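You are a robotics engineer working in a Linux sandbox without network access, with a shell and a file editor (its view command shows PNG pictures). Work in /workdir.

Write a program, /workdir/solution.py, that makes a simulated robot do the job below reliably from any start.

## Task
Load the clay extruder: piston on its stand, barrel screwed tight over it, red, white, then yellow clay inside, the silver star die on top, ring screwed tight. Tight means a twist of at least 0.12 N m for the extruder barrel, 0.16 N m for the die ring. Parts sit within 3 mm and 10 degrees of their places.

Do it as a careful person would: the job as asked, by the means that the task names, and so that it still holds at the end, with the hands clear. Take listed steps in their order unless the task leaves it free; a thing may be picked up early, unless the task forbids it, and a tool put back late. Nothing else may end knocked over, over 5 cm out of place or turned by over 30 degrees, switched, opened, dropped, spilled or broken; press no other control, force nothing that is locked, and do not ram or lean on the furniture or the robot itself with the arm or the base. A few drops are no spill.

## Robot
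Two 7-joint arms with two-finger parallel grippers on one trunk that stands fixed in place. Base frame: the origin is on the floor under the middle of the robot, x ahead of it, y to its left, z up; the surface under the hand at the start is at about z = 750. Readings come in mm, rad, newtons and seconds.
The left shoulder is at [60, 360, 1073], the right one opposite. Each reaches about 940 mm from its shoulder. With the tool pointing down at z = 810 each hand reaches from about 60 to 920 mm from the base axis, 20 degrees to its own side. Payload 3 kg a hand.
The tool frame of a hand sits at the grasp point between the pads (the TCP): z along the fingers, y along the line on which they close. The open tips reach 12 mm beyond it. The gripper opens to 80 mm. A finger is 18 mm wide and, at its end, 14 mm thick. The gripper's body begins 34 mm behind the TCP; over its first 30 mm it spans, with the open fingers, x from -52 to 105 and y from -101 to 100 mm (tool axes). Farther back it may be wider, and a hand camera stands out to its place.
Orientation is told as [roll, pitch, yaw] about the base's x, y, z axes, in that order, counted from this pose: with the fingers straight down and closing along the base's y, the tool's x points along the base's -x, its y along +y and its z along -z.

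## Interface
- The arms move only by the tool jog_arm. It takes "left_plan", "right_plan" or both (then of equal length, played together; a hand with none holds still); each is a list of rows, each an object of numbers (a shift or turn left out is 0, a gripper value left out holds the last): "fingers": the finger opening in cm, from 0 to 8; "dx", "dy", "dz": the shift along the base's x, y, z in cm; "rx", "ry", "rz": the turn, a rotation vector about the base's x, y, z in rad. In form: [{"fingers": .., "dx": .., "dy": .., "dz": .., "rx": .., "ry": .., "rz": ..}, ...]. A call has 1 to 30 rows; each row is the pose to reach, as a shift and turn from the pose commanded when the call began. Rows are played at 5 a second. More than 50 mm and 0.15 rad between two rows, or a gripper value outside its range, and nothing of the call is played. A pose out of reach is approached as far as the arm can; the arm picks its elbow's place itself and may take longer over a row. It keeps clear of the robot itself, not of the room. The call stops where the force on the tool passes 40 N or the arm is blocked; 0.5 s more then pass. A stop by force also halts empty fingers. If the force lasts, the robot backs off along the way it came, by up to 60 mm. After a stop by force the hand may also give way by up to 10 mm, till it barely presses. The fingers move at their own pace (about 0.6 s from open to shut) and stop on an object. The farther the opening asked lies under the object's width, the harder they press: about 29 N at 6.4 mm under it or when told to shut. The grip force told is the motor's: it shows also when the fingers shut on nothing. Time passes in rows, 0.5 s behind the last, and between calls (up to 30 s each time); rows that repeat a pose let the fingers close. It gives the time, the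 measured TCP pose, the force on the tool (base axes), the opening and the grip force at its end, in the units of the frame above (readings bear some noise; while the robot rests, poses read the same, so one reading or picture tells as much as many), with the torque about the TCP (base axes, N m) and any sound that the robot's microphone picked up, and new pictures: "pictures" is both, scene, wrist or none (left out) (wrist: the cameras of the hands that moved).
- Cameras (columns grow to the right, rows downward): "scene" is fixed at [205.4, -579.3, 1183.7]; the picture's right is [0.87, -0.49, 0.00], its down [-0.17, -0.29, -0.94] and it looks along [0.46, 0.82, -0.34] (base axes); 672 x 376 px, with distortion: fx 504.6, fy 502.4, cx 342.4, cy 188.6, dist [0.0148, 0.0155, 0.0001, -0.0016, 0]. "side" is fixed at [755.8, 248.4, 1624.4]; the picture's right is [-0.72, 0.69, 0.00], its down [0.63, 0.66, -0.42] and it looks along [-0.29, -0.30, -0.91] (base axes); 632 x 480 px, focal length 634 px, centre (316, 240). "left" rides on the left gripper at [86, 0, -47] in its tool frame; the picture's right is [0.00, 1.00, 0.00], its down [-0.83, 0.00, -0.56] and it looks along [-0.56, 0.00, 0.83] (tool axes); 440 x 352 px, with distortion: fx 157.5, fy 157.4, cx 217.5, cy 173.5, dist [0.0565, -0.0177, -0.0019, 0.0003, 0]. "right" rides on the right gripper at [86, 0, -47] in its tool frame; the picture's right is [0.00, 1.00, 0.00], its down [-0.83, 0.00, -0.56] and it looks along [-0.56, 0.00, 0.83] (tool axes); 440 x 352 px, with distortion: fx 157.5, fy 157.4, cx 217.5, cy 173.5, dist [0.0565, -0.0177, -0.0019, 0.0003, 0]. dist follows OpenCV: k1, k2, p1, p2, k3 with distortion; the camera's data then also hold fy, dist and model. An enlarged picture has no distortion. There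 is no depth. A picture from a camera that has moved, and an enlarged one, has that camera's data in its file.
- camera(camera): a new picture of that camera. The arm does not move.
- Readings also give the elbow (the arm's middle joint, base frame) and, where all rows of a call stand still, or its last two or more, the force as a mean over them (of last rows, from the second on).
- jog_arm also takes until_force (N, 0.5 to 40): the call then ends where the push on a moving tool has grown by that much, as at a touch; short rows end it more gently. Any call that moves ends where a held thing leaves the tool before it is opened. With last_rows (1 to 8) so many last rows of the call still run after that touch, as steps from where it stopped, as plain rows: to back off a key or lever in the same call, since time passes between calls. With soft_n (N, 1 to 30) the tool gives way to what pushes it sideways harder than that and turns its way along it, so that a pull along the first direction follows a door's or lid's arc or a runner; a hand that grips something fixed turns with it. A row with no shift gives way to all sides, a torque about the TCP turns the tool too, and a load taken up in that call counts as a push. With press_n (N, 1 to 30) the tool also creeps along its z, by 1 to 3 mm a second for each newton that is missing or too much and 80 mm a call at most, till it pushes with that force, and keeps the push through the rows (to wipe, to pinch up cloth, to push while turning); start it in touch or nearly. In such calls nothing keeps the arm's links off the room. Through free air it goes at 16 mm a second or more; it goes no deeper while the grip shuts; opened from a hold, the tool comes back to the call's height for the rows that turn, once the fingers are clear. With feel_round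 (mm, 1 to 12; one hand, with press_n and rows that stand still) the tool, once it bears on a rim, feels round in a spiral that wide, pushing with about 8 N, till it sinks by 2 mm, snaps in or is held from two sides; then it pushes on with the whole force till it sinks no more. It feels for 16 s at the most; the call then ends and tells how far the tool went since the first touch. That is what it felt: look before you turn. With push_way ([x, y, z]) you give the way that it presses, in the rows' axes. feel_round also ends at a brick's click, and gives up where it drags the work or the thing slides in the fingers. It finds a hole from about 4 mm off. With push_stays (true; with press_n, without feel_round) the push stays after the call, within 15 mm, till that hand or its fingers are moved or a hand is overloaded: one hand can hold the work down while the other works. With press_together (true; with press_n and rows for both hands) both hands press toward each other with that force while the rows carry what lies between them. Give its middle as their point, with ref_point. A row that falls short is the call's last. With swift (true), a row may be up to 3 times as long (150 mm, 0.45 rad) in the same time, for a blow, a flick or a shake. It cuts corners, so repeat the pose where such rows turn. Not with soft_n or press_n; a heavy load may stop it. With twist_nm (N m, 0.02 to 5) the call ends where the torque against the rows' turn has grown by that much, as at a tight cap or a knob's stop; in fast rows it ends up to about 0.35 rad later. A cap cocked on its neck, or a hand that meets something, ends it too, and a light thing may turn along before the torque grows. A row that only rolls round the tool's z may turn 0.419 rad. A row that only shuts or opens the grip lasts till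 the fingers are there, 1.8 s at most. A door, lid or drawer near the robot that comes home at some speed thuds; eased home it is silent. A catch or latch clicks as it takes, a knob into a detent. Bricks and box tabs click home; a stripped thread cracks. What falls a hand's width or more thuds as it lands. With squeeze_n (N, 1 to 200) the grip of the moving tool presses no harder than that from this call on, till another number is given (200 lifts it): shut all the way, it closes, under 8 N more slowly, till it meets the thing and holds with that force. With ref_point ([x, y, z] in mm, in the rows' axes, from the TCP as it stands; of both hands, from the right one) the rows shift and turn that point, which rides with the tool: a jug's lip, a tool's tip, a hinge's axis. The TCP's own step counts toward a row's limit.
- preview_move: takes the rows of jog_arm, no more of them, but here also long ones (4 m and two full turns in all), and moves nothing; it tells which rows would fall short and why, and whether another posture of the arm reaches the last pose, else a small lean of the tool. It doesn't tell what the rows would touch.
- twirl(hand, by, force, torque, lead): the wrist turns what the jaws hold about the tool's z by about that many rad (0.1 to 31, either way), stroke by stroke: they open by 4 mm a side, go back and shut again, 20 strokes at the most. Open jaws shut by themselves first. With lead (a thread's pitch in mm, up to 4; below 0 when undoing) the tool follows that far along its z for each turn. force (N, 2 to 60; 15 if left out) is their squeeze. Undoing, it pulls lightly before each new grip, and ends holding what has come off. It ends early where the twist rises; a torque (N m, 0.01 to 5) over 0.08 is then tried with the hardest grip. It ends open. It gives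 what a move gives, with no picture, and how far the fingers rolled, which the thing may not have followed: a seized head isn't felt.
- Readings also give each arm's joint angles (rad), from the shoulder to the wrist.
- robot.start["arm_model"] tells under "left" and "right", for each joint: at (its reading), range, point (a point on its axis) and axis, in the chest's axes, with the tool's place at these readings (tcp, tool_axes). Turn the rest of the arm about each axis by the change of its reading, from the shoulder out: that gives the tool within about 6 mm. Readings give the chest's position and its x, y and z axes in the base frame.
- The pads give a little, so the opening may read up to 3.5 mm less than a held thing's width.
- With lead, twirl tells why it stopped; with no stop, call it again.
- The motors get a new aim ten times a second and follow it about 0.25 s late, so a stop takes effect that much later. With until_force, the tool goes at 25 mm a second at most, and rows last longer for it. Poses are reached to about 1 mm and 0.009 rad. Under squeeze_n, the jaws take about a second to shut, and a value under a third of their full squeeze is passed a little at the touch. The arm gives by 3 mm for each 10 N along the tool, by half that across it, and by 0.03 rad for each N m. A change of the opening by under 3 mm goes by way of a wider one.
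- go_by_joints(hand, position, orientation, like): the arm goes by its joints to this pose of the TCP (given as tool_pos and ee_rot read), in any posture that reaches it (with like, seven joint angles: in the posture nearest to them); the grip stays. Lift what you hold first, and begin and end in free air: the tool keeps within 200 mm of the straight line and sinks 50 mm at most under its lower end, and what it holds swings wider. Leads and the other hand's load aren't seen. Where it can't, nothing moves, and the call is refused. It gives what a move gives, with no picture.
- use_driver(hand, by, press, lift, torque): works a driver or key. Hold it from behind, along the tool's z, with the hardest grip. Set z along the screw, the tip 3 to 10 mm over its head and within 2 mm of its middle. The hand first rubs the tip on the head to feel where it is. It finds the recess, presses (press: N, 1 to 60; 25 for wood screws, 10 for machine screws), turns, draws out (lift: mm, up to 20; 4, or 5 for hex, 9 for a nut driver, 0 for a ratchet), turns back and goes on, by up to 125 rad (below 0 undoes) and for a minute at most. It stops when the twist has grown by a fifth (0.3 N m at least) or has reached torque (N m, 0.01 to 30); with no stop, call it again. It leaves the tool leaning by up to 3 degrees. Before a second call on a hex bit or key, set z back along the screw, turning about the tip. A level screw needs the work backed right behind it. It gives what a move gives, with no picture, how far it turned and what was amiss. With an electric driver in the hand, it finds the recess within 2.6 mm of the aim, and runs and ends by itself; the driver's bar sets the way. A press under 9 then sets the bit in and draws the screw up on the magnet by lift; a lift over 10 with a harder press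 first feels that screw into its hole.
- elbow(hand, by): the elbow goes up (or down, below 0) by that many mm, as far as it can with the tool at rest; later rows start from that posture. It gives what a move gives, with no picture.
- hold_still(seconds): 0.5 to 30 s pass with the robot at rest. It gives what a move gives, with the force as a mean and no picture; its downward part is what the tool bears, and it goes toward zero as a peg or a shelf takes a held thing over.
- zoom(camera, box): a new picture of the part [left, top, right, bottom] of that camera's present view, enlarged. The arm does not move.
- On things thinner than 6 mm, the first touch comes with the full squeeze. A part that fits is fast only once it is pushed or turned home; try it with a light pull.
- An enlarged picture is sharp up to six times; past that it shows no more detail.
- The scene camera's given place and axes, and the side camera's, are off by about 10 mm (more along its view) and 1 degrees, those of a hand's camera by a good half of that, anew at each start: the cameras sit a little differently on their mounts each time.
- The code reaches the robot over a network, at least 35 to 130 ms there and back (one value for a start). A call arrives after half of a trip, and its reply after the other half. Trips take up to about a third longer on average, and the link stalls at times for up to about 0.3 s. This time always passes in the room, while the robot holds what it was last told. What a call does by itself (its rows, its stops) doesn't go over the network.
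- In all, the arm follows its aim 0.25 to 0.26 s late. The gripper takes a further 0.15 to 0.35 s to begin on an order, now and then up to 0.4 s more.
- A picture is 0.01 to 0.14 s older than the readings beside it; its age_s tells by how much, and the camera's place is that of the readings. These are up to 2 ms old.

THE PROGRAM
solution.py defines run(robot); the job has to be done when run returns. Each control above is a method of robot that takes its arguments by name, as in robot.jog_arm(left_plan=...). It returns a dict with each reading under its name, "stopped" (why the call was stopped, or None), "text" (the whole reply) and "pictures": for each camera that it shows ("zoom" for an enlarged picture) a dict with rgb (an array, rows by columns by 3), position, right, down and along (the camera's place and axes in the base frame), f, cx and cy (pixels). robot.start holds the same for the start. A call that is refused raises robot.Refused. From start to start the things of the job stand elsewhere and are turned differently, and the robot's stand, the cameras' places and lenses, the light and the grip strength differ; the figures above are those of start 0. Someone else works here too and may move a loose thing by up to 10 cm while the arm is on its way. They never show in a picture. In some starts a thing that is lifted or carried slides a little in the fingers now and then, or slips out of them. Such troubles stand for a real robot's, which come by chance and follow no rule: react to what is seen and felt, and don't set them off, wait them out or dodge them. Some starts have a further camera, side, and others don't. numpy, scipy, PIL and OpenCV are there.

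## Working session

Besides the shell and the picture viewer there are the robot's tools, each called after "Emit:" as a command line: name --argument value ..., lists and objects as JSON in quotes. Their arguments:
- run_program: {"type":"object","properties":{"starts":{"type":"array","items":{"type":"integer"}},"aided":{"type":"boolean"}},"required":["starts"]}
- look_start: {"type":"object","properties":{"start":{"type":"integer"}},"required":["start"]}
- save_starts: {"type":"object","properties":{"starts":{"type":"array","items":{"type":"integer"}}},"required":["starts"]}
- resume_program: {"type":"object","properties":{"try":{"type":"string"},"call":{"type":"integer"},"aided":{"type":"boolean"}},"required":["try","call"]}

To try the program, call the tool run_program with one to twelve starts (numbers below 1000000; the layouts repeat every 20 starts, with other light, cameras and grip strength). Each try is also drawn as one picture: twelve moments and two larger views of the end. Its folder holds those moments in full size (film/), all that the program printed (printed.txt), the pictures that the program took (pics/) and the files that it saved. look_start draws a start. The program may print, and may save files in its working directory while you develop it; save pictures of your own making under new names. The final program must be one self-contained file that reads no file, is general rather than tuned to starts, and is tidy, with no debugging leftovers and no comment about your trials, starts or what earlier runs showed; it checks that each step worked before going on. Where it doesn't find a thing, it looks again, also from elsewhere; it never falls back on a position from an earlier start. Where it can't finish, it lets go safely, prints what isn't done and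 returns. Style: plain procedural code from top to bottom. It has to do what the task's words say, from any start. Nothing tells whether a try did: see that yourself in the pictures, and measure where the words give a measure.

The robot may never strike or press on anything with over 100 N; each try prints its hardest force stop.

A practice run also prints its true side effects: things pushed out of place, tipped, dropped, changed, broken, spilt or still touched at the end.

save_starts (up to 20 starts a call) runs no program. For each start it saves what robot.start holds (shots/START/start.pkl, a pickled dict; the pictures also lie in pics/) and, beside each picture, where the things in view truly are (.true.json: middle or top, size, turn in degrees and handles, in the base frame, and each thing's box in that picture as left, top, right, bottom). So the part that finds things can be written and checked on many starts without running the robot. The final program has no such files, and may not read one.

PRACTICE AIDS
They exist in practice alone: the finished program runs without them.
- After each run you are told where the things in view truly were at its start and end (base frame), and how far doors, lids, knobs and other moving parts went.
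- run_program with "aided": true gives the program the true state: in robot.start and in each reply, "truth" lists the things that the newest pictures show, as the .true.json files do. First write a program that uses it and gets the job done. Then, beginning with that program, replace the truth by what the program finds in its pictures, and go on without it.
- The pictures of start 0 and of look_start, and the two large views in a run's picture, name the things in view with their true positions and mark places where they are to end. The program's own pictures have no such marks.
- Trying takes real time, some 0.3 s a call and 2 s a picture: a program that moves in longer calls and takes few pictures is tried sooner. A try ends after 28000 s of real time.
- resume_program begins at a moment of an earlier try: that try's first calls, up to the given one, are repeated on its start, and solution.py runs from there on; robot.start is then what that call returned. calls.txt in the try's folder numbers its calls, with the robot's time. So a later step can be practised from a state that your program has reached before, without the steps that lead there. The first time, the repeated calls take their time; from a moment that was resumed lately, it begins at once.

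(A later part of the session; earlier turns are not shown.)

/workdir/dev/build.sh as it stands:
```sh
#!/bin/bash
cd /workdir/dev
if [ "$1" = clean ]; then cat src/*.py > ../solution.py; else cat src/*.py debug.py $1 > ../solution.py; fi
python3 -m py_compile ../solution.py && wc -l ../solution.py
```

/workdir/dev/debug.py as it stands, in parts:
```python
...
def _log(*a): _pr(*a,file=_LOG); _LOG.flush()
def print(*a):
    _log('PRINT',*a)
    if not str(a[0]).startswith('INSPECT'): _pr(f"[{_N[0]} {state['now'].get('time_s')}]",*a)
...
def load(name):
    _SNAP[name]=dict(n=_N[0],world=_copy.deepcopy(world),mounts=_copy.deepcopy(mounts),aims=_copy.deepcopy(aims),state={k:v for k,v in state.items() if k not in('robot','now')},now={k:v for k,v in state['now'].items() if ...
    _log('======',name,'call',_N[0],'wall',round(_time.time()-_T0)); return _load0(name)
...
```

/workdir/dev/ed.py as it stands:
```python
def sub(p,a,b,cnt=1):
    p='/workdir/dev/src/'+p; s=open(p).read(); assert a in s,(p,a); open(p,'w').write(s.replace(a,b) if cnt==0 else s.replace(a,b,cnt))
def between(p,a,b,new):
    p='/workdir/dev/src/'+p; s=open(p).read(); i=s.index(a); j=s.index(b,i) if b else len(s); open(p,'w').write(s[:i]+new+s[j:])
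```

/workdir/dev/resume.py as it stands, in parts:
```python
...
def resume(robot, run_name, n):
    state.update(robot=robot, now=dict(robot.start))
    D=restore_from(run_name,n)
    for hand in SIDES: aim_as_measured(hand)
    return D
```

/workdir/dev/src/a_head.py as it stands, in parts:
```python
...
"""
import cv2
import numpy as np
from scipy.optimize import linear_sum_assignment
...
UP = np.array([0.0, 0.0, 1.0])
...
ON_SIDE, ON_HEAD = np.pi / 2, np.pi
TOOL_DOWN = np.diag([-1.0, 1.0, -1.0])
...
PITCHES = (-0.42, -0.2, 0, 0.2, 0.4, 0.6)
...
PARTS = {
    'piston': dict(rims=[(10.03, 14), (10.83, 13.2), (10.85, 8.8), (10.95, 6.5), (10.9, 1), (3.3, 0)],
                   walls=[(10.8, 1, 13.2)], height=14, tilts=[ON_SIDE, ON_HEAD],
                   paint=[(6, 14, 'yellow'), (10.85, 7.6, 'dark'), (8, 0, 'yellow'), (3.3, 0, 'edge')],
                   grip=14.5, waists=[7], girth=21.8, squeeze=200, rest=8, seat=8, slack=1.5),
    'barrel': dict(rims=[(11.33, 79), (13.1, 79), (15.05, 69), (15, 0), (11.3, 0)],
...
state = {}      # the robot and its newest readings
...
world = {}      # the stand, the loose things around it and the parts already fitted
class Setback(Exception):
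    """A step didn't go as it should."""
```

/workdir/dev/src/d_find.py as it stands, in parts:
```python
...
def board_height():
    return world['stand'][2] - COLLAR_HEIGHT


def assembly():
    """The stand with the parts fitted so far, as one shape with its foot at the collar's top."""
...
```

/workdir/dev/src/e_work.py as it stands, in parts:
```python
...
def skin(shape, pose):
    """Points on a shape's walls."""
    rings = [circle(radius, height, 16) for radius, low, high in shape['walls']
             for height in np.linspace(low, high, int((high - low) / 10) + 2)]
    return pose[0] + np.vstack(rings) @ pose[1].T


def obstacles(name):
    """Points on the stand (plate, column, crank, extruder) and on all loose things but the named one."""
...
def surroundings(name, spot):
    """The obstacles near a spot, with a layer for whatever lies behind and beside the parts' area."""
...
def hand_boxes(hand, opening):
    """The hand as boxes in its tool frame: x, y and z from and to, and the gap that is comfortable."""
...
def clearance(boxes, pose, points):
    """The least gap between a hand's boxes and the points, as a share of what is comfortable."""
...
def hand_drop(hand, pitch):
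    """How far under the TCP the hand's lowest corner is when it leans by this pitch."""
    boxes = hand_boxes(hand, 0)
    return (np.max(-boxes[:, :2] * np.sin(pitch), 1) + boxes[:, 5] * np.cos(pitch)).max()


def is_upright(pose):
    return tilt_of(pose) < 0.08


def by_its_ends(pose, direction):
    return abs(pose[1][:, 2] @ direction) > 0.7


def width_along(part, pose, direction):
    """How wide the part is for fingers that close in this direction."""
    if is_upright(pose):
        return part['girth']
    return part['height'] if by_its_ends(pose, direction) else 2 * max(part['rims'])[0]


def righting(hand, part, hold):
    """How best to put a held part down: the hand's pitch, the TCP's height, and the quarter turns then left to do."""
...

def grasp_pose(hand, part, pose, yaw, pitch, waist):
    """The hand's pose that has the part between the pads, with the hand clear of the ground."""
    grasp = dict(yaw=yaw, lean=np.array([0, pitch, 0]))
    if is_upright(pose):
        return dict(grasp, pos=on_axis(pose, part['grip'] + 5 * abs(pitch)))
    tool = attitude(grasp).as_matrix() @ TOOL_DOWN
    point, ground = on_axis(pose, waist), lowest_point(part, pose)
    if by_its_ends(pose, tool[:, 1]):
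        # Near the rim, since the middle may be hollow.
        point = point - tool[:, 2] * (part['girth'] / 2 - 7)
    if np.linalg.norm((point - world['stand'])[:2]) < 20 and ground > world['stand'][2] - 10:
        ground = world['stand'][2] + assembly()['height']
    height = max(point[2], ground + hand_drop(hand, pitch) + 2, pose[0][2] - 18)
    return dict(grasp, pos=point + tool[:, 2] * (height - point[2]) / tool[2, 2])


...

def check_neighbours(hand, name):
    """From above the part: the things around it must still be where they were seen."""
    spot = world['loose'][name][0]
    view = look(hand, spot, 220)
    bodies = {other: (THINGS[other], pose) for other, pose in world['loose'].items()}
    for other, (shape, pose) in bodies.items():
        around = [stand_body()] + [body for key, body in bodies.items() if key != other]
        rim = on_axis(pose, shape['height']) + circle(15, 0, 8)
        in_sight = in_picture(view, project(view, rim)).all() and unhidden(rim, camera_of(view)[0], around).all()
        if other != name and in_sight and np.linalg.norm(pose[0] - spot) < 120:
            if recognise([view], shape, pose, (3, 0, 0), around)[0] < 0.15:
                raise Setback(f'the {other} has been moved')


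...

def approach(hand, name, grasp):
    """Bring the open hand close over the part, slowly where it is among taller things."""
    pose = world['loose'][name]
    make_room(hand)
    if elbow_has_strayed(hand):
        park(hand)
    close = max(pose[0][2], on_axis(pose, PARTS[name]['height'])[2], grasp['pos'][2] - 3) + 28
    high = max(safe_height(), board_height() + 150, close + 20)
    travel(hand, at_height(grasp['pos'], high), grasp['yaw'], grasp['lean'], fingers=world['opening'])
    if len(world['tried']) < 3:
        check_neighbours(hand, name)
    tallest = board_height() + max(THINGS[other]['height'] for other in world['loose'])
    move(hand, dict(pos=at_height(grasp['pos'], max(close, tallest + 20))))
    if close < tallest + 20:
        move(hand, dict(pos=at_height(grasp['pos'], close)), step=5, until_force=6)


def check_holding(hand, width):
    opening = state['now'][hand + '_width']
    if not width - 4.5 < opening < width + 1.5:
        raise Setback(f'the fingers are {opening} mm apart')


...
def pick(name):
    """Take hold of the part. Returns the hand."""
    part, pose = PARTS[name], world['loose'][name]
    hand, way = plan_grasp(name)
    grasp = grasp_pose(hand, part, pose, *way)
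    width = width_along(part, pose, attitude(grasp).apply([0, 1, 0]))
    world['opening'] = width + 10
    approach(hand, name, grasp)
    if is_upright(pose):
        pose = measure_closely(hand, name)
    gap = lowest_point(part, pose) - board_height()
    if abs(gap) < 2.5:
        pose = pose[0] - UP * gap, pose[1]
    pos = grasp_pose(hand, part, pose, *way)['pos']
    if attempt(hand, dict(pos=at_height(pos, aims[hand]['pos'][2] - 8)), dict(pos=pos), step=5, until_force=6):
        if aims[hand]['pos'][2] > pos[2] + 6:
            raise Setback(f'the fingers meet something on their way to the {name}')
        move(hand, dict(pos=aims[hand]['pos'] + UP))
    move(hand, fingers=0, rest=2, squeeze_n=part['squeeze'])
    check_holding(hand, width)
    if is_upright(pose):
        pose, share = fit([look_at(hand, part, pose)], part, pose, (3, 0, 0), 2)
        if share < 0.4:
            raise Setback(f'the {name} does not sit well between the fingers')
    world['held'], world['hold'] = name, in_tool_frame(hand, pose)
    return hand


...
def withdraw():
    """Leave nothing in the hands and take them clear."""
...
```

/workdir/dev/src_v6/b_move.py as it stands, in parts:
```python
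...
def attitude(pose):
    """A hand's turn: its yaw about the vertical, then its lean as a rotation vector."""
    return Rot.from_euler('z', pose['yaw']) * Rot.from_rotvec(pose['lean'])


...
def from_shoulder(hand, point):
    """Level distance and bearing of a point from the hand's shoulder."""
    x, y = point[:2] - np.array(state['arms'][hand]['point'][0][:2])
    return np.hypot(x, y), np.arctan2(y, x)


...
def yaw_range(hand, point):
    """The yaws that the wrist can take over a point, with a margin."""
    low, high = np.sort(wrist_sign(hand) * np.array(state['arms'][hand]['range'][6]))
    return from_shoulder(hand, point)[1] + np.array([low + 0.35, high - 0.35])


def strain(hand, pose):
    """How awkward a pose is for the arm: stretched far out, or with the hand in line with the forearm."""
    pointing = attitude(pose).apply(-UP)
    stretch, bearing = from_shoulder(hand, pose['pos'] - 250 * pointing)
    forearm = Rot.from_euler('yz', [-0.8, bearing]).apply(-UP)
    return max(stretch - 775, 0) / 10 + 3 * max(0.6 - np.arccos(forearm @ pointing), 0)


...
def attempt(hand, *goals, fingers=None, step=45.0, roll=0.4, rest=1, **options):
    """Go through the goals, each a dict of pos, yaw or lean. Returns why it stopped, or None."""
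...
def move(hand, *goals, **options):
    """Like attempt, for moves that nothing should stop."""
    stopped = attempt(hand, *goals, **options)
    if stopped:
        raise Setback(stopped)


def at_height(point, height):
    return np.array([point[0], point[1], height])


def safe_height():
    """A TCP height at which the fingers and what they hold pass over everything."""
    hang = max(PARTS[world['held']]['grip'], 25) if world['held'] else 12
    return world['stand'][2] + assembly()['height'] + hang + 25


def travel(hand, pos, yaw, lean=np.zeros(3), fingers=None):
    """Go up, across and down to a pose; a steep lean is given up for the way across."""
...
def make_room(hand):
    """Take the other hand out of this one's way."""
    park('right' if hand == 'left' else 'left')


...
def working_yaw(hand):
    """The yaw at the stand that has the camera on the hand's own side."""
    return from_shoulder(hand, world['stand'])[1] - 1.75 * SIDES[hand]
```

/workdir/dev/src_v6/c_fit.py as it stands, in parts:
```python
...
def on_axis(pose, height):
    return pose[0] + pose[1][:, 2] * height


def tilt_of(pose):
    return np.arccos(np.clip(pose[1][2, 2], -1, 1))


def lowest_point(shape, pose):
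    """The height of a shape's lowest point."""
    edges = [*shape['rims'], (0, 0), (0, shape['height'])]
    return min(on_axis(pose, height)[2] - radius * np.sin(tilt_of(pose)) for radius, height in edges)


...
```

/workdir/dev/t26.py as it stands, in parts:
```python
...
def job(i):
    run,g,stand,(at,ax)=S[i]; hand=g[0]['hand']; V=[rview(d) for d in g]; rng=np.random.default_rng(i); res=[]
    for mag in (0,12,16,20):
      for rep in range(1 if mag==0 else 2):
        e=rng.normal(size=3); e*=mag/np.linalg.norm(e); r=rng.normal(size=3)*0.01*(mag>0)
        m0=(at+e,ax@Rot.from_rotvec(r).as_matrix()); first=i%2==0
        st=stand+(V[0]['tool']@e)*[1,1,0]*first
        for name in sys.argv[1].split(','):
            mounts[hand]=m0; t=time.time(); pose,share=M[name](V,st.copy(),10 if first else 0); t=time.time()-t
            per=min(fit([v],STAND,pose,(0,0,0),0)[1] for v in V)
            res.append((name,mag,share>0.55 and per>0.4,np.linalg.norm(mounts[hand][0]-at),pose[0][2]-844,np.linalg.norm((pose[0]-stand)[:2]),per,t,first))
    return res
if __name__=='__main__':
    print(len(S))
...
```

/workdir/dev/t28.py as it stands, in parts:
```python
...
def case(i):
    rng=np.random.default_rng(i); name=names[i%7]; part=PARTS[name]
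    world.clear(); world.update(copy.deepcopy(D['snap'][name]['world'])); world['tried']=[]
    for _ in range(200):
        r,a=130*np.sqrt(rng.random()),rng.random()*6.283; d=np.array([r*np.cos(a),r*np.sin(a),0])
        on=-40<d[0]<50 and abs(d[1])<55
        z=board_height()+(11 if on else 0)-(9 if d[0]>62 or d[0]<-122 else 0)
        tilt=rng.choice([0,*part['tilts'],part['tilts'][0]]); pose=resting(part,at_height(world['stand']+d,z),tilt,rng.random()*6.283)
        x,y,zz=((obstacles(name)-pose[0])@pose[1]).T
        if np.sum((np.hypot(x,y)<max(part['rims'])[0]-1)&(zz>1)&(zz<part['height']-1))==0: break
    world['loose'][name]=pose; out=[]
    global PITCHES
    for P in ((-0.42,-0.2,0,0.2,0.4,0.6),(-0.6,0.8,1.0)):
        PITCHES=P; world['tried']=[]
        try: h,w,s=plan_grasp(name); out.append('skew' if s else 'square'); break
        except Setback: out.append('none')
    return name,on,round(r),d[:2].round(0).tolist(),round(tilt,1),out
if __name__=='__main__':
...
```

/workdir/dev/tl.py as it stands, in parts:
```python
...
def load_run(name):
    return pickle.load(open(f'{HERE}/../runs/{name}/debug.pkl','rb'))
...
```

```bash
cd /workdir/dev; cp src_v6/e_work.py src/e_work.py; cp src_v6/a_head.py src/a_head.py; python3 - <<'E'
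from ed import *
between('e_work.py',"def grasp_pose(","def check_neighbours(",'''def drawn_in(pose, way):
    """A part's pose once fingers that meet it askew or off their middle have closed on it."""
    turn, pivot = Rot.from_euler('z', way['skew']).as_matrix(), on_axis(pose, way['waist'])
    shift = Rot.from_euler('z', way['yaw']).apply([0, way['shift'], 0])
    return pivot + shift + turn @ (pose[0] - pivot), turn @ pose[1]


def grasp_pose(hand, part, pose, way):
    """The hand's pose that has the part between the pads, with the hand clear of the ground."""
    grasp = dict(yaw=way['yaw'], lean=np.array([0, way['pitch'], 0]))
    if is_upright(pose):
        return dict(grasp, pos=on_axis(pose, part['grip'] + 5 * abs(way['pitch'])))
    tool = attitude(grasp).as_matrix() @ TOOL_DOWN
    point, ground = on_axis(pose, way['waist']), lowest_point(part, pose)
    if by_its_ends(pose, tool[:, 1]):
        # Near the rim, since the middle may be hollow.
        point = point - tool[:, 2] * (part['girth'] / 2 - 7)
    if np.linalg.norm((point - world['stand'])[:2]) < 20 and ground > world['stand'][2] - 10:
        ground = world['stand'][2] + assembly()['height']
    height = max(point[2], ground + hand_drop(hand, way['pitch']) + 2, pose[0][2] - 18)
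    return dict(grasp, pos=point + tool[:, 2] * (height - point[2]) / tool[2, 2])


def ways_to_take(hand, part, pose, cramped):
    """The ways in which the fingers can meet a part: squarely, or if it is cramped, askew and off their middle."""
    low, high = yaw_range(hand, pose[0])
    yaws, skews = np.arange(low, high, 0.1), [0]
    if np.sin(tilt_of(pose)) > 0.12:
        either_way = part['height'] < 20 and abs(tilt_of(pose) - ON_SIDE) < 0.15
        yaws = np.arctan2(pose[1][1, 2], pose[1][0, 2]) + np.pi * np.arange(-2, 2.1, 0.5 if either_way else 1)
        skews = np.linspace(-0.75, 0.75, 7) if cramped else [0]
    waists = part['waists'][:1 if is_upright(pose) else None]
    shifts = (-22, -12, 0, 12, 22) if cramped else [0]
    for yaw, skew, shift, pitch, waist in product(yaws, skews, shifts, (-0.42, -0.2, 0, 0.2, 0.4, 0.6), waists):
        way = dict(yaw=yaw + skew, skew=skew, shift=shift, pitch=pitch, waist=waist)
        way['width'] = width_along(part, pose, Rot.from_euler('z', yaw).apply([0, 1, 0]))
        way['span'] = min(way['width'] / np.cos(skew) + 22 * np.tan(abs(skew)),
                          np.hypot(2 * max(part['rims'])[0], part['height']))
        way['opening'] = way['span'] + 2 * abs(shift) + 10
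        if low <= way['yaw'] <= high and way['opening'] <= 80:
            yield way


def count_inside(part, pose, points):
    x, y, z = ((points - pose[0]) @ pose[1]).T
    return np.sum((np.hypot(x, y) < max(part['rims'])[0] + 2) & (z > 1) & (z < part['height'] + 2))


def rate_grasp(hand, name, way, points):
    """The room that a way to take the part has to spare, less its ado; None if it has no room."""
    part, found = PARTS[name], world['loose'][name]
    pose = drawn_in(found, way)
    grasp, boxes = grasp_pose(hand, part, pose, way), hand_boxes(hand, way['opening'])
    room = clearance(boxes, grasp, points)
    if room < 0.1 or clearance(boxes[2:], grasp, skin(part, found)) < 0.1:
        return None
    effort = strain(hand, grasp) + strain(hand, dict(pos=world['stand'], yaw=0, lean=np.zeros(3)))
    effort += from_shoulder(hand, pose[0])[0] / 1000 + 0.03 * abs(way['yaw'] - working_yaw(hand))
    effort += 0.3 * sum(other == hand and abs(yaw - way['yaw']) < 0.5 for other, yaw in world['tried'])
    effort += abs(way['skew']) + abs(way['shift']) / 40
    effort += 3 * (count_inside(part, pose, points) > count_inside(part, found, points))
    if is_upright(pose):
        return room - effort - 2 * abs(way['pitch'])
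    tool = attitude(grasp).as_matrix() @ TOOL_DOWN
    return room - effort - 1.5 * righting(hand, part, ((pose[0] - grasp['pos']) @ tool, tool.T @ pose[1]))[2]


def plan_grasp(name):
    """The best hand and way to take the part."""
    part, pose = PARTS[name], world['loose'][name]
    points = surroundings(name, on_axis(pose, part['height'] / 2))
    for cramped in (False, True):
        choices = [(rate_grasp(hand, name, way, points), hand, way)
                   for hand in SIDES for way in ways_to_take(hand, part, pose, cramped)]
        choices = [choice for choice in choices if choice[0] is not None]
        if choices:
            _, hand, way = max(choices, key=lambda choice: choice[0])
            world['tried'].append((hand, way['yaw']))
            return hand, way
    raise Setback(f'there is no room for the hand at the {name}')


''')
sub('e_work.py','''def check_holding(hand, width):
    opening = state['now'][hand + '_width']
    if not width - 4.5 < opening < width + 1.5:''','''def check_holding(hand, width, widest=0):
    opening = state['now'][hand + '_width']
    if not width - 4.5 < opening < max(width, widest) + 1.5:''')
sub('e_work.py','''    grasp = grasp_pose(hand, part, pose, *way)
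    width = width_along(part, pose, attitude(grasp).apply([0, 1, 0]))
    world['opening'] = width + 10
    approach(hand, name, grasp)
''','''    world['opening'] = way['width'] + 10
    approach(hand, name, grasp_pose(hand, part, drawn_in(pose, way), way), way['opening'])
''')
sub('e_work.py','''    pos = grasp_pose(hand, part, pose, *way)['pos']
''','''    pose = drawn_in(pose, way)
    pos = grasp_pose(hand, part, pose, way)['pos']
''')
sub('e_work.py',"    check_holding(hand, width)\n","    check_holding(hand, way['width'], way['span'])\n")
sub('e_work.py',"def approach(hand, name, grasp):","def approach(hand, name, grasp, opening):")
sub('e_work.py',"grasp['lean'], fingers=world['opening'])","grasp['lean'], fingers=opening)")
sub('a_head.py',"import cv2\n","from itertools import product\n\nimport cv2\n")
E
python3 - <<'E'
s=open('/workdir/dev/t28.py').read()
i=s.index("    global PITCHES"); j=s.index("    return name,on")
s=s[:i]+"""    t=time.time()
    try: h,w=plan_grasp(name); out.append('shift' if w['shift'] else 'skew' if w['skew'] else 'square')
    except Setback: out.append('none')
    if time.time()-t>12: print('slow',name,time.time()-t)
"""+s[j:]
s=s.replace("return name,on,round(r),d[:2].round(0).tolist(),round(tilt,1),out","return name,bool(on),round(r),d[:2].round(0).tolist(),float(round(tilt,1)),out")
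open('/workdir/dev/t28.py','w').write(s)
E
time OMP_NUM_THREADS=1 OPENBLAS_NUM_THREADS=1 timeout 560 python3 t28.py; cat x.py | head -70
```

```text
slow barrel 12.425272703170776
slow barrel 12.012136936187744
on plate Counter({'square': 13, 'shift': 8, 'none': 4, 'skew': 2})
off plate Counter({'square': 229, 'skew': 12, 'none': 7, 'shift': 5})
('piston', False, 76, [-73.0, 19.0], 1.6, ['none'])
('yellow clay', False, 74, [73.0, 13.0], 1.6, ['none'])
('piston', True, 46, [36.0, 27.0], 0.0, ['none'])
('red clay', True, 37, [-3.0, 37.0], 1.6, ['none'])
('piston', False, 68, [66.0, 16.0], 3.1, ['none'])
('star die', False, 76, [-50.0, -56.0], 1.2, ['none'])
('yellow clay', True, 40, [-35.0, 19.0], 0.0, ['none'])
('ring', False, 65, [64.0, 12.0], 1.6, ['none'])
('piston', False, 98, [-96.0, -14.0], 0.0, ['none'])
('piston', False, 59, [-57.0, 14.0], 1.6, ['none'])
('ring', True, 29, [18.0, -23.0], 1.6, ['none'])


def _truth(name):
    t=call('camera',camera='side' if 'side' in state['lenses'] else 'scene').get('truth') or []
    key={'piston':'piston','barrel':'barrel','star die':'star','ring':'ring'}.get(name,'slug')
    _log('TRUTH',[(x['name'],np.round(x['centre']).tolist()) for x in t if key in x['name']])

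def _tip(hand,name,rng):
    pitch=rng.uniform(1.15,1.3) if name!='barrel' else rng.uniform(0.6,1.2)
    foot,axes=world['hold']
    tool=Rot.from_euler('y',pitch).as_matrix()@TOOL_DOWN
    hang,drop=-lowest_point(PARTS[name],(tool@foot,tool@axes)),hand_drop(hand,pitch)
    low,high=world['area']
    spots=table_grid((low+high)/2,board_height()+max(hang+2,drop+5)+rng.uniform(0,25),(high-low)/2-10)
    choices=[]
    for spot in spots[::12,::12].reshape(-1,3):
        points=surroundings(name,spot)
        space=np.linalg.norm((points-spot)[:,:2],axis=1).min(initial=100)
        for yaw in np.arange(*yaw_range(hand,spot),0.3) if space>35 else ():
            pose=dict(pos=spot,yaw=yaw,lean=np.array([0,pitch,0]))
            room=clearance(hand_boxes(hand,state['now'][hand+'_width']+11),pose,points)
            if room>0.3: choices.append((room+space/100-strain(hand,pose)+rng.uniform(0,0.3),pose))
    pose=max(choices,key=lambda c:c[0])[1]
    travel(hand,pose['pos'],pose['yaw'],pose['lean'])
    let_go(hand)
    move(hand,dict(pos=at_height(pose['pos'],safe_height()+20)))

def _run0(robot):
    rng=np.random.default_rng(int(abs(robot.start['left_tool_pos'][0])*10))
    begin(robot); prepare()
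    names=['piston','barrel','ring',str(rng.choice(['red clay','white clay','yellow clay']))]
    rng.shuffle(names)
    for name in names[:4]:
        _SNAP[name]=dict(n=_N[0],state={k:v for k,v in state.items() if k not in('robot','now')})
        _log('======',name,'call',_N[0],'wall',round(_time.time()-_T0)); world['tried']=[]
        try:
            empty_hands()
            if name not in world['loose']: search(name)
            _tip(pick(name),name,rng)
        except Setback as e: print('tip failed',name,str(e)[:40])
        story=[]
        for trial in range(7):
            try:
                empty_hands(); _truth(name); search(name)
                story.append(round(float(np.degrees(tilt_of(world['loose'][name])))))
                hand=pick(name)
                if is_upright(world['loose'][name]) and np.linalg.norm(aims[hand]['lean'])<0.3:
                    let_go(hand); move(hand,dict(pos=at_height(aims[hand]['pos'],safe_height()))); story.append('OK'); break
                set_down(hand)
            except Setback as e: story.append(f"{_N[0]}:"+str(e).replace(name,'').replace('the ','')[:32])
        print(name,story)
    withdraw()
real	2m40.942s
user	5m6.103s
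sys	0m0.835s
```

```bash
cd /workdir/dev; cat resume.py; echo ------; cat z.py; echo -----; cat y.py | head -30; ls ../runs/028_* ../runs/033_start116; sed -n 58,63p ../runs/033_start116/calls.txt
```

```text
def restore_from(run_name, n):
    """Development: take world and mounts from the newest view at or before call n."""
    D=_pk.load(open(f'/workdir/runs/{run_name}/debug.pkl','rb'))
    d=[d for d in D['views'] if d['n']<=n][-1]; s=next(iter(D['snap'].values()))
    state.update(s['state']); world.update(d['world']); mounts.update(d['mounts']); _N[0]=n
    return D
def resume(robot, run_name, n):
    state.update(robot=robot, now=dict(robot.start))
    D=restore_from(run_name,n)
    for hand in SIDES: aim_as_measured(hand)
    return D
------

_insert0=insert; _DROPPED=set(); _RNG=[None]
def insert(hand,name):
    if _RNG[0] is None: _RNG[0]=np.random.default_rng(int(abs(state['robot'].start['left_tool_pos'][0])*10))
    rng=_RNG[0]
    if name not in _DROPPED:
        _DROPPED.add(name)
        if rng.random()<0.45:
            here=aims[hand]['pos']; f=rng.choice([0,0,rng.uniform(0,0.7)])
            h=here[2]+(safe_height()-here[2])*(1 if f else rng.uniform(0.2,1))
            move(hand,dict(pos=at_height(here,h)),dict(pos=at_height(here+(world['stand']-here)*f,h)))
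            move(hand,fingers=PARTS[name]['girth']+6,rest=2); move(hand,fingers=0,rest=2)
            print('DROP',name,'from',round(h-here[2]),'f',round(float(f),1))
    return _insert0(hand,name)
-----

def _angles():
    t=call('camera',camera='side' if 'side' in state['lenses'] else 'scene').get('truth') or []
    return {x['name'].split()[-1]:[v for k,v in x.items() if 'turn' in k or 'yaw' in k] for x in t if any(k in x['name'] for k in('barrel','ring','stand'))}
def _run0(robot):
    resume(robot,'027_start31',205); world['opening']=0
    hand='left'; part=PARTS['ring']
    low,high=yaw_range(hand,world['stand']); centre=world['stand']+UP*(part['seat']+11); y0=(low+high)/2
    park(hand); print('before',_angles())
    for torque in (0.16,0.22):
        travel(hand,centre+40*UP,y0,fingers=part['girth']+10); move(hand,dict(pos=centre),step=10); move(hand,fingers=0,squeeze_n=200)
        stopped=turn_until(hand,y0-0.3,0.008,torque)
        print(torque,'stopped',stopped,'hand turned',round(state['now']['left_ee_rot'][2]-y0,3),'M',state['now']['left_moment'])
        let_go(hand); park(hand); print('after',_angles())
../runs/028_start31:
calls.txt
debug.pkl
film
film.png
log.txt
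pics
printed.txt
solution.py

../runs/033_start116:
calls.txt
debug.pkl
film
film.png
log.txt
pics
printed.txt
solution.py
58 90.7 s jog_arm
59 92.0 s jog_arm
60 92.2 s zoom
61 94.7 s jog_arm
62 96.0 s jog_arm
63 97.3 s jog_arm
```

```bash
cd /workdir/dev; cat > w.py <<'E'

def _run0(robot):
    resume(robot,'033_start116',66)
    world['loose'].pop('barrel',None)
    try:
        for name in list(PARTS)[1:3]: load(name)
    except Setback as e: print('FAILED',e)
    withdraw()
E
cat >> debug.py <<'E'
_pg0=plan_grasp
def plan_grasp(name):
    t=_time.time(); h,w=_pg0(name); _log('     PLAN',name,h,{k:round(float(v),2) for k,v in w.items()},'tilt',round(float(tilt_of(world['loose'][name])),2),'cpu',round(_time.time()-t,1)); return h,w
E
./build.sh "resume.py w.py"
```

```text
1346 ../solution.py
```

Emit:
resume_program --try "033_start116" --call 66 --aided true

```text
start 116: the program ran to its end; ended at 438 s after 167 calls; force stops 0; side effects: none; picture: runs/034_start116/film.png
truly, at the start (base frame, mm): piston middle [716.0, 109.0, 766.0], turned 155.0 degrees; clay slug middle [657.0, -108.0, 767.0], turned -166.0 degrees; clay slug middle [734.0, -82.0, 767.0], turned 145.0 degrees; clay slug middle [630.0, 77.0, 767.0], turned 77.0 degrees; star die middle [700.0, -148.0, 770.0], turned -90.0 degrees; extruder barrel middle [732.0, 168.0, 798.0], turned -31.0 degrees; die ring middle [612.0, 202.0, 766.0], turned -126.0 degrees; square die middle [635.0, -148.0, 770.0], turned -90.0 degrees; scale power key middle [781.0, -324.0, 772.0], slid to -0.0 (shut 0.0, open 2.0); extruder stand middle [705.0, 20.0, 809.0], turned -90.0 degrees; clay work board middle [670.0, 20.0, 754.0], turned -90.0 degrees; notebook middle [615.0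, 385.0, 756.0], turned 7.0 degrees; scale tare key middle [778.0, -418.0, 772.0], slid to -0.0 (shut 0.0, open 2.0); digital scale middle [848.0, -373.0, 762.0], turned -92.0 degrees
truly, at the end (base frame, mm): piston middle [701.0, 16.0, 859.0], turned 88.0 degrees; clay slug middle [700.0, 17.0, 874.0], turned -144.0 degrees; clay slug middle [734.0, -83.0, 767.0], turned 145.0 degrees; clay slug middle [630.0, 76.0, 767.0], turned 77.0 degrees; star die middle [700.0, -149.0, 770.0], turned -90.0 degrees; extruder barrel middle [701.0, 17.0, 884.0], turned 30.0 degrees; die ring middle [613.0, 201.0, 766.0], turned -126.0 degrees; notebook middle [615.0, 385.0, 756.0], turned 7.0 degrees; scale tare key middle [778.0, -418.0, 772.0], slid to -0.0 (shut 0.0, open 2.0); scale power key middle [781.0, -324.0, 772.0], slid to -0.0 (shut 0.0, open 2.0); square die middle [635.0, -149.0, 770.0], turned -90.0 degrees; unbaked clay toadstool middle [850.0, 400.0, 782.0], turned -70.0 degrees; digital scale middle [848.0, -373.0, 762.0], turned -92.0 degrees; baking tile middle [850.0, 400.0, 753.0], turned -87.0 degrees
truly, parts that move: scale power key slides from 0 (shut) to 2 (open) mm: -0 at the start, -0 to -0 on the way, -0 at the end; scale tare key slides from 0 (shut) to 2 (open) mm: -0 at the start, -0 to -0 on the way, -0 at the end; top pedestal drawer slides from 0 (shut) to 455 (open) mm: 0 at the start, 0 to 0 on the way, 0 at the end; dial turns from 0 (shut) to 355 (open) degrees: 0 at the start, 0 to 0 on the way, 0 at the end
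```

```bash
cd /workdir/dev; grep -E "PLAN|STUDY|PRINT|pick|set_down|stopped|confirm_stand " ../runs/034_start116/log.txt | sed 's/ j \[.*\] / /; s/ M \[[^]]*\]//' | cut -c1-190 | head -40
```

```text
     STUDY barrel [752. 104. 760.] -> (array([777.4,  85. , 770. ]), array([ 0.82, -0.57, -0.09]))
     PLAN barrel left {'yaw': -3.0, 'skew': 0.75, 'shift': 0.0, 'pitch': 0.0, 'waist': 42.0, 'width': 30.1, 'span': 61.63, 'opening': 71.63} tilt 1.66 cpu 1.4
81 132.5 travel<approach<pick L 9 7.163282597140361  pos [780.8, 84.1, 908.3] rot [0.003, 0.0, -2.997] F [-0.12, -0.11, -0.04] w 72.0 0.1 
83 134.3 approach<pick<_run0 L 5   pos [779.9, 83.0, 858.6] rot [0.003, 0.0, -2.997] F [0.4, 0.9, 0.4] w 72.0 0.1 
84 137.5 approach<pick<_run0 L 13  {'until_force': 6} pos [780.4, 83.8, 800.7] rot [0.003, 0.0, -2.997] F [0.1, 0.1, 0.7] w 72.0 0.2 
85 139.7 pick<_run0 L 8  {'until_force': 6} pos [779.2, 83.7, 769.9] rot [0.003, 0.0, -2.997] F [0.1, 0.1, -0.2] w 72.0 0.0 
86 141.3 pick<_run0 L 2 0.0 {'squeeze_n': 200} pos [779.0, 86.5, 770.4] rot [0.0, 0.0, -3.002] F [-0.1, 3.59, 0.71] w 29.2 34.8 
87 145.8 travel<set_down<_run0 L 16   pos [702.8, 167.0, 791.0] rot [0.007, 0.1, 2.688] F [-0.3, 0.4, -0.9] w 29.1 35.5 
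88 147.6 set_down<_run0 L 6  {'until_force': 4} pos [702.5, 166.0, 776.3] rot [0.007, 0.1, 2.688] F [0.2, 0.0, -1.1] w 29.1 35.3 
89 148.8 let_go<set_down<_run0 L 2 4.01  pos [702.5, 166.0, 776.4] rot [0.007, 0.1, 2.688] F [-0.16, -0.18, 0.04] w 40.1 0.1 
90 150.4 set_down<_run0 L 5   pos [702.7, 164.7, 904.3] rot [0.007, 0.1, 2.688] F [-0.3, -0.4, -0.1] w 40.1 0.1 
     STUDY barrel [722. 149. 760.] -> (array([699.1, 166.8, 773.9]), array([ 0.9 , -0.44,  0.01]))
     PLAN barrel left {'yaw': -0.46, 'skew': 0.0, 'shift': 0.0, 'pitch': -0.2, 'waist': 58.0, 'width': 30.1, 'span': 30.1, 'opening': 40.1} tilt 1.56 cpu 0.3
112 193.8 travel<approach<pick L 15 4.01  pos [717.4, 158.8, 908.7] rot [-0.002, -0.201, -0.461] F [0.21, 0.06, -0.23] w 39.9 0.1 
114 195.5 approach<pick<_run0 L 5   pos [717.0, 158.7, 858.3] rot [-0.001, -0.201, -0.462] F [0.7, 0.2, -0.2] w 39.9 0.1 
115 198.7 approach<pick<_run0 L 13  {'until_force': 6} pos [714.8, 158.5, 802.5] rot [-0.001, -0.201, -0.462] F [-0.6, -0.5, 0.9] w 39.9 0.0 
116 200.7 pick<_run0 L 7  {'until_force': 6} pos [716.0, 158.7, 775.5] rot [-0.001, -0.201, -0.462] F [-1.5, 0.4, -0.3] w 39.9 0.1 
117 201.9 pick<_run0 L 2 0.0 {'squeeze_n': 200} pos [715.9, 158.7, 775.4] rot [-0.001, -0.199, -0.462] F [-0.02, 0.13, 0.12] w 29.4 34.5 
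118 209.4 travel<set_down<_run0 L 30   pos [703.1, 164.2, 831.8] rot [-0.002, -0.203, 2.698] F [0.0, -0.9, -0.5] w 29.4 34.9 
119 210.8 travel<set_down<_run0 L 4   pos [702.2, 165.9, 792.9] rot [-0.004, -0.202, 2.692] F [0.0, -1.0, -0.5] w 29.4 35.1 
120 212.8 set_down<_run0 L 7  {'until_force': 4} pos [703.6, 165.6, 776.2] rot [-0.002, -0.202, 2.692] F [-0.1, 0.3, -0.9] w 29.4 34.9 
121 214.2 let_go<set_down<_run0 L 2 4.04  pos [703.7, 165.6, 776.4] rot [-0.004, -0.202, 2.692] F [-0.08, -0.15, -0.14] w 40.2 0.0 
122 215.8 set_down<_run0 L 5   pos [703.1, 165.3, 903.9] rot [-0.002, -0.2, 2.692] F [0.5, -0.1, 0.6] w 40.2 0.1 
     STUDY barrel [690. 165. 760.] -> (array([721. , 156.4, 773.8]), array([-0.9 ,  0.44, -0.01]))
     PLAN barrel left {'yaw': -0.46, 'skew': 0.0, 'shift': 0.0, 'pitch': -0.2, 'waist': 58.0, 'width': 30.1, 'span': 30.1, 'opening': 40.1} tilt 1.58 cpu 0.3
143 258.1 travel<approach<pick L 15 4.01  pos [703.8, 164.0, 909.6] rot [0.004, -0.199, -0.454] F [-0.1, 0.42, -0.27] w 40.0 0.1 
144 259.6 approach<pick<_run0 L 5   pos [704.2, 164.2, 857.5] rot [0.004, -0.199, -0.454] F [0.3, 0.8, 0.6] w 40.0 0.1 
145 262.8 approach<pick<_run0 L 13  {'until_force': 6} pos [704.2, 164.6, 802.3] rot [0.004, -0.199, -0.454] F [-0.4, 0.2, -0.8] w 40.0 0.0 
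146 264.8 pick<_run0 L 7  {'until_force': 6} pos [704.3, 164.6, 776.2] rot [0.004, -0.199, -0.454] F [0.6, 0.2, 0.5] w 40.0 0.1 
147 266.2 pick<_run0 L 2 0.0 {'squeeze_n': 200} pos [704.3, 164.6, 776.1] rot [0.004, -0.201, -0.454] F [-0.01, -0.13, 0.05] w 29.0 35.2 
148 273.6 travel<set_down<_run0 L 30   pos [702.7, 165.7, 948.8] rot [0.002, 0.646, -2.984] F [0.7, -0.3, -0.2] w 29.0 34.9 
149 276.9 travel<set_down<_run0 L 11   pos [702.7, 165.9, 833.7] rot [-0.002, 1.298, -2.997] F [0.1, 0.5, -0.7] w 29.0 35.1 
150 278.4 set_down<_run0 L 6  {'until_force': 4} pos [704.3, 168.6, 827.9] rot [-0.01, 1.3, -3.002] F [0.0, 0.4, 0.2] w 29.0 34.9 stopped in row 5 (left hand): the arm was blocked (forearm o
151 279.8 let_go<set_down<_run0 L 2 4.01  pos [704.2, 168.5, 828.3] rot [-0.009, 1.302, -3.0] F [0.02, 0.01, -0.03] w 40.0 0.0 
152 281.2 set_down<_run0 L 4   pos [702.4, 165.9, 904.4] rot [-0.009, 1.3, -3.0] F [0.3, -0.4, 0.4] w 40.0 0.0 
     STUDY barrel [704. 169. 760.] -> (array([704.3, 168.4, 799.5]), array([-0.,  0.,  1.]))
     PLAN barrel left {'yaw': -2.29, 'skew': 0.0, 'shift': 0.0, 'pitch': 0.0, 'waist': 58.0, 'width': 30.0, 'span': 30.0, 'opening': 40.0} tilt 0.0 cpu 0.9
174 324.5 travel<approach<pick L 5 4.0  pos [704.9, 167.6, 909.7] rot [0.003, -0.002, -2.287] F [-0.15, 0.31, -0.25] w 39.9 0.0 
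175 325.9 approach<pick<_run0 L 4   pos [703.4, 168.3, 867.2] rot [-0.002, -0.003, -2.284] F [-0.1, -0.4, -0.2] w 39.9 0.1 
     fit [176] recognise<measure_closely<pick at [703.79 168.57 759.53] d [-0.51  0.13 -0.46] tilt [-0.  0.] q 0.83
```

```bash
cd /workdir/dev; grep -E "^(149|150) " ../runs/034_start116/log.txt; grep -E "fit .*confirm_stand" ../runs/034_start116/log.txt | cut -c1-150; grep -l "blocked" ../runs/0[23]*/log.txt | tr '\n' ' '; grep -h "blocked" ../runs/02[5-9]*/log.txt ../runs/03*/log.txt | cut -c1-420; ls ../runs/034_start116/film; python3 - <<'E'
import pickle
D=pickle.load(open('/workdir/runs/033_start200/debug.pkl','rb')); print(D['snap']['piston']['state']['arms']['left'])
E
```

```text
149 276.9 travel<set_down<_run0 L 11   pos [702.7, 165.9, 833.7] rot [-0.002, 1.298, -2.997] F [0.1, 0.5, -0.7] M [-0.02, 0.0, -0.04] w 29.0 35.1 j [1.5, 1.7, -1.2, 2.1, 0.2, -0.5, -1.5] 
150 278.4 set_down<_run0 L 6  {'until_force': 4} pos [704.3, 168.6, 827.9] rot [-0.01, 1.3, -3.002] F [0.0, 0.4, 0.2] M [0.03, 0.03, 0.03] w 29.0 34.9 j [1.5, 1.7, -1.2, 2.1, 0.3, -0.5, -1.7] stopped in row 5 (left hand): the arm was blocked (forearm on something outside); the commanded pose is now th
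     fit [96] confirm_stand<take_stock<_run0 at [700.28  17.33 846.01] d [ 0.08 -2.52  1.35] tilt [0. 0.] q 0.9
     fit [96] confirm_stand<take_stock<_run0 at [700.29  17.33 846.21] d [0.01 0.   0.2 ] tilt [0. 0.] q 0.91
     fit [128] confirm_stand<take_stock<_run0 at [700.25  17.11 845.84] d [-0.04 -0.22  1.19] tilt [0. 0.] q 0.91
     fit [128] confirm_stand<take_stock<_run0 at [700.27  17.12 846.04] d [0.02 0.   0.2 ] tilt [0. 0.] q 0.91
     fit [158] confirm_stand<take_stock<_run0 at [700.45  17.17 846.  ] d [0.18 0.05 1.35] tilt [0. 0.] q 0.9
     fit [158] confirm_stand<take_stock<_run0 at [700.46  17.17 846.25] d [0.01 0.   0.24] tilt [0. 0.] q 0.9
../runs/034_start116/log.txt 150 278.4 set_down<_run0 L 6  {'until_force': 4} pos [704.3, 168.6, 827.9] rot [-0.01, 1.3, -3.002] F [0.0, 0.4, 0.2] M [0.03, 0.03, 0.03] w 29.0 34.9 j [1.5, 1.7, -1.2, 2.1, 0.3, -0.5, -1.7] stopped in row 5 (left hand): the arm was blocked (forearm on something outside); the commanded pose is now th
00_0s.png
01_29s.png
02_48s.png
03_75s.png
04_95s.png
05_133s.png
06_159s.png
07_209s.png
08_245s.png
09_307s.png
10_360s.png
11_438s.png
{'at': [0.13456, -0.08395, 0.07278, 2.22372, 0.00733, 1.00164, 0.20298], 'range': [[-2.86234, 2.86234], [-1.72788, 1.72788], [-2.86234, 2.86234], [0.10472, 3.03687], [-2.86234, 2.86234], [-0.57596, 3.12414], [-3.64774, 2.07694]], 'point': [[60.0, 360.0, 0.0], [60.0, 360.0, 0.0], [33.7, 363.6, 314.9], [114.2, 346.6, 321.8], [474.4, 271.8, 184.3], [474.4, 271.8, 184.3], [560.6, 254.0, 77.3]], 'axis': [[0.0, 0.0, -1.0], [0.1342, 0.991, 0.0], [0.0831, -0.0112, -0.9965], [0.2057, 0.9786, 0.0061], [-0.825, 0.17, 0.539], [0.2018, 0.9794, 0.0], [0.0, 0.0, 1.0]], 'slides': [False, False, False, False, False, False, False], 'tcp': [560.6, 254.0, -22.7], 'tool_axes':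 [[-1.0, 0.0002, 0.0], [0.0002, 1.0, 0.0], [0.0, 0.0, -1.0]]}
```

```bash
cd /workdir/dev; cat > t29.py <<'E'
from tl import *
import re
A=load_run('033_start200')['snap']['piston']['state']['arms']
def fk(hand,q):
    a=A[hand]; P=np.array(a['point']+[a['tcp']],float); X=np.array(a['axis'],float)
    for i in range(7):
        R=Rot.from_rotvec(X[i]*(q[i]-a['at'][i])).as_matrix(); P[i+1:]=P[i]+(P[i+1:]-P[i])@R.T; X[i+1:]=X[i+1:]@R.T
    return P+[0,0,1073]
if __name__=='__main__':
  rows=[]
  for f in sorted(glob.glob('/workdir/runs/02[5-9]*/log.txt')+glob.glob('/workdir/runs/03*/log.txt')):
    for l in open(f):
        m=re.match(r'(\d+) [\d.]+ (set_down\S*) ([LR]) .*until_force.* pos (\[.*?\]) rot (\[.*?\]).* j (\[.*?\])',l)
        if m:
            P=fk('left' if m[3]=='L' else 'right',eval(m[6])); rows.append((round(P[3][2]),P[3].round(0).tolist(),P[4].round(0).tolist(),f.split('/')[3][:13],m[1],m[3],m[4],m[5],m[6]))
  print(len(rows))
  for r in sorted(rows)[:10]: print(*r[1:])
  print('lowest wrists'); 
  for r in sorted(rows,key=lambda r:r[2][2])[:5]: print(*r[1:])
E
python3 t29.py; grep -E "^(14[3-9]|13[0-9]|12[2-9]) " ../runs/034_start116/log.txt | sed -E 's/^([0-9]+) [0-9.]+ (\S+) (\S).* rot (\[[^]]*\]).* j (\[[^]]*\]).*/\1 \2 \3 \4 \5/' | cut -c1-150
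```

```text
32
[159.0, 57.0, 1003.0] [496.0, 220.0, 884.0] 034_start116 150 L [704.3, 168.6, 827.9] [-0.01, 1.3, -3.002] [1.5, 1.7, -1.2, 2.1, 0.3, -0.5, -1.7]
[286.0, -127.0, 1111.0] [536.0, 130.0, 951.0] 025_start26 258 R [674.2, 49.2, 784.5] [0.007, 0.953, 2.169] [0.8, 1.2, -0.0, 1.0, -0.9, 1.3, -0.9]
[379.0, -352.0, 1143.0] [719.0, -319.0, 950.0] 025_start21 281 R [730.9, -171.7, 783.4] [0.009, 0.95, -1.145] [0.0, 1.1, 0.1, 1.2, 0.8, 1.4, 0.8]
[231.0, -99.0, 1171.0] [522.0, -178.0, 920.0] 025_start23 315 R [662.3, -90.2, 777.4] [-0.004, 0.753, -3.089] [1.2, 1.1, -0.9, 2.0, -0.6, -0.4, -1.6]
[357.0, 268.0, 1174.0] [713.0, 158.0, 1052.0] 025_start23 66 L [615.0, 149.8, 817.4] [0.007, -0.799, 2.924] [0.3, 1.0, -0.0, 1.1, 0.1, 1.8, -3.1]
[369.0, 329.0, 1174.0] [709.0, 295.0, 980.0] 025_start29 353 L [719.6, 152.0, 777.1] [0.002, 0.859, 1.197] [0.1, 1.0, -0.0, 1.3, 0.9, 1.3, 0.8]
[282.0, -143.0, 1175.0] [515.0, 42.0, 918.0] 025_start26 291 R [674.1, 81.9, 779.0] [0.0, -0.503, -0.206] [0.8, 1.0, -0.1, 1.5, -0.6, 0.5, 1.4]
[324.0, 197.0, 1176.0] [587.0, -25.0, 987.0] 025_start39 69 L [715.0, -40.9, 777.8] [0.005, 0.698, -2.641] [0.5, 1.0, 0.2, 1.3, -1.2, 0.8, -1.2]
[352.0, 255.0, 1176.0] [689.0, 187.0, 987.0] 025_start29 224 L [654.5, 184.2, 777.0] [0.0, 0.599, 0.016] [0.4, 1.0, -0.2, 1.3, 0.3, 1.5, 0.1]
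[361.0, 284.0, 1176.0] [704.0, 250.0, 987.0] 025_start23 129 L [710.3, 149.4, 784.5] [0.002, 0.948, 1.194] [0.3, 1.0, -0.2, 1.3, 1.1, 1.4, 0.7]
lowest wrists
[159.0, 57.0, 1003.0] [496.0, 220.0, 884.0] 034_start116 150 L [704.3, 168.6, 827.9] [-0.01, 1.3, -3.002] [1.5, 1.7, -1.2, 2.1, 0.3, -0.5, -1.7]
[282.0, -143.0, 1175.0] [515.0, 42.0, 918.0] 025_start26 291 R [674.1, 81.9, 779.0] [0.0, -0.503, -0.206] [0.8, 1.0, -0.1, 1.5, -0.6, 0.5, 1.4]
[231.0, -99.0, 1171.0] [522.0, -178.0, 920.0] 025_start23 315 R [662.3, -90.2, 777.4] [-0.004, 0.753, -3.089] [1.2, 1.1, -0.9, 2.0, -0.6, -0.4, -1.6]
[277.0, -177.0, 1234.0] [460.0, -23.0, 922.0] 025_start26 196 R [610.2, -94.6, 817.5] [0.024, 1.302, 2.349] [0.7, 0.8, 0.0, 1.9, -1.4, 1.3, -0.5]
[273.0, 155.0, 1213.0] [550.0, 109.0, 938.0] 025_start39 250 L [618.0, 214.9, 778.4] [0.002, 0.752, -1.45] [0.9, 0.9, -0.5, 1.8, -0.3, 1.0, -0.8]
122 set_down<_run0 L [-0.002, -0.2, 2.692] [-0.0, 0.7, 0.5, 1.5, -0.3, 1.2, -3.1]
123 travel<look_at_top<take_stock L [0.003, -0.003, -2.241] [0.3, 0.7, 0.3, 1.4, -0.2, 1.1, -1.6]
125 travel<look_at_top<take_stock L [0.003, -0.003, -2.241] [0.4, 0.6, 0.3, 1.4, -0.2, 1.1, -1.5]
127 travel<confirm_stand<take_stock L [0.003, -0.003, -2.241] [0.3, 0.6, 0.3, 1.4, -0.2, 1.1, -1.6]
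129 travel<survey<search L [0.002, -0.005, -0.002] [0.4, 0.3, -0.0, 1.9, 0.0, 1.0, 0.3]
132 travel<park<make_room L [0.002, -0.005, -0.002] [0.2, -0.2, -0.3, 2.4, -0.1, 1.0, -0.0]
133 travel<survey<search R [-0.002, 0.002, 0.0] [0.6, 0.4, -0.2, 1.8, 0.1, 1.0, 0.3]
136 travel<park<make_room R [-0.002, 0.002, 0.0] [0.5, -0.2, -0.5, 2.4, -0.1, 1.0, 0.0]
137 travel<study<study L [-0.002, -0.002, -2.051] [0.3, 0.5, -0.1, 1.7, 0.0, 1.0, -1.8]
139 travel<study<study L [0.004, -0.002, -2.051] [0.3, 0.1, -0.0, 2.2, 0.0, 0.8, -1.7]
143 travel<approach<pick L [0.004, -0.199, -0.454] [0.5, 0.5, -0.2, 1.9, 0.3, 0.6, -0.3]
144 approach<pick<_run0 L [0.004, -0.199, -0.454] [0.5, 0.6, -0.2, 1.9, 0.3, 0.5, -0.4]
145 approach<pick<_run0 L [0.004, -0.199, -0.454] [0.5, 0.7, -0.2, 1.9, 0.4, 0.4, -0.4]
146 pick<_run0 L [0.004, -0.199, -0.454] [0.5, 0.8, -0.2, 1.8, 0.4, 0.4, -0.4]
147 pick<_run0 L [0.004, -0.201, -0.454] [0.5, 0.8, -0.2, 1.8, 0.4, 0.4, -0.4]
148 travel<set_down<_run0 L [0.002, 0.646, -2.984] [0.6, 0.4, -0.4, 2.1, -0.8, 0.2, -1.9]
149 travel<set_down<_run0 L [-0.002, 1.298, -2.997] [1.5, 1.7, -1.2, 2.1, 0.2, -0.5, -1.5]
```

```bash
cd /workdir/dev; python3 - <<'E'
from ed import *
sub('b_move.py',"""    forearm = Rot.from_euler('yz', [-0.8, bearing]).apply(-UP)
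    return max(stretch - 775, 0) / 10 + 3 * max(0.6 - np.arccos(forearm @ pointing), 0)""",
"""    forearm = Rot.from_euler('yz', [-1.0, bearing]).apply(-UP)
    return max(stretch - 775, 0) / 10 + 3 * max(0.8 - np.arccos(forearm @ pointing), 0)""")
E
cat > z2.py <<'E'

_insert0=insert; _DROPPED=set(); _RNG=[None]
def insert(hand,name):
    if _RNG[0] is None: _RNG[0]=np.random.default_rng(int(abs(state['robot'].start['left_tool_pos'][0])*10))
    rng=_RNG[0]
    if name not in _DROPPED:
        _DROPPED.add(name)
        if rng.random()<0.55 and name!='barrel':
            a=rng.choice([-1,1])*rng.uniform(1.3,2.6); r=rng.uniform(36,44)+(name=='ring')*5
            spot=at_height(world['stand']+[r*np.cos(a),r*np.sin(a),0],board_height()+11+PARTS[name]['grip']+2)
            points=obstacles(name); best=None
            for dz in range(0,160,6):
                c=[]
                for yaw in np.arange(*yaw_range(hand,spot),0.1):
                    for pitch in (0,-0.25,-0.42):
                        p=dict(pos=spot+UP*dz,yaw=yaw,lean=np.array([0,pitch,0]))
                        c.append((clearance(hand_boxes(hand,PARTS[name]['girth']+7),p,points)-0.1*abs(pitch),yaw,pitch))
                if max(c)[0]>0.12: break
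            _,yaw,pitch=max(c); make_room(hand)
            travel(hand,at_height(spot,max(safe_height(),spot[2]+dz)),yaw,np.array([0,pitch,0]))
            attempt(hand,dict(pos=spot+UP*dz),step=5,until_force=6)
            move(hand,fingers=PARTS[name]['girth']+6,rest=2); move(hand,dict(pos=at_height(spot,safe_height()+10))); move(hand,fingers=0,rest=2)
            print('DROP',name,'from',dz,'r',round(r))
    return _insert0(hand,name)
E
./build.sh z2.py; cp -r src src_v7
```

```text
1349 ../solution.py
```

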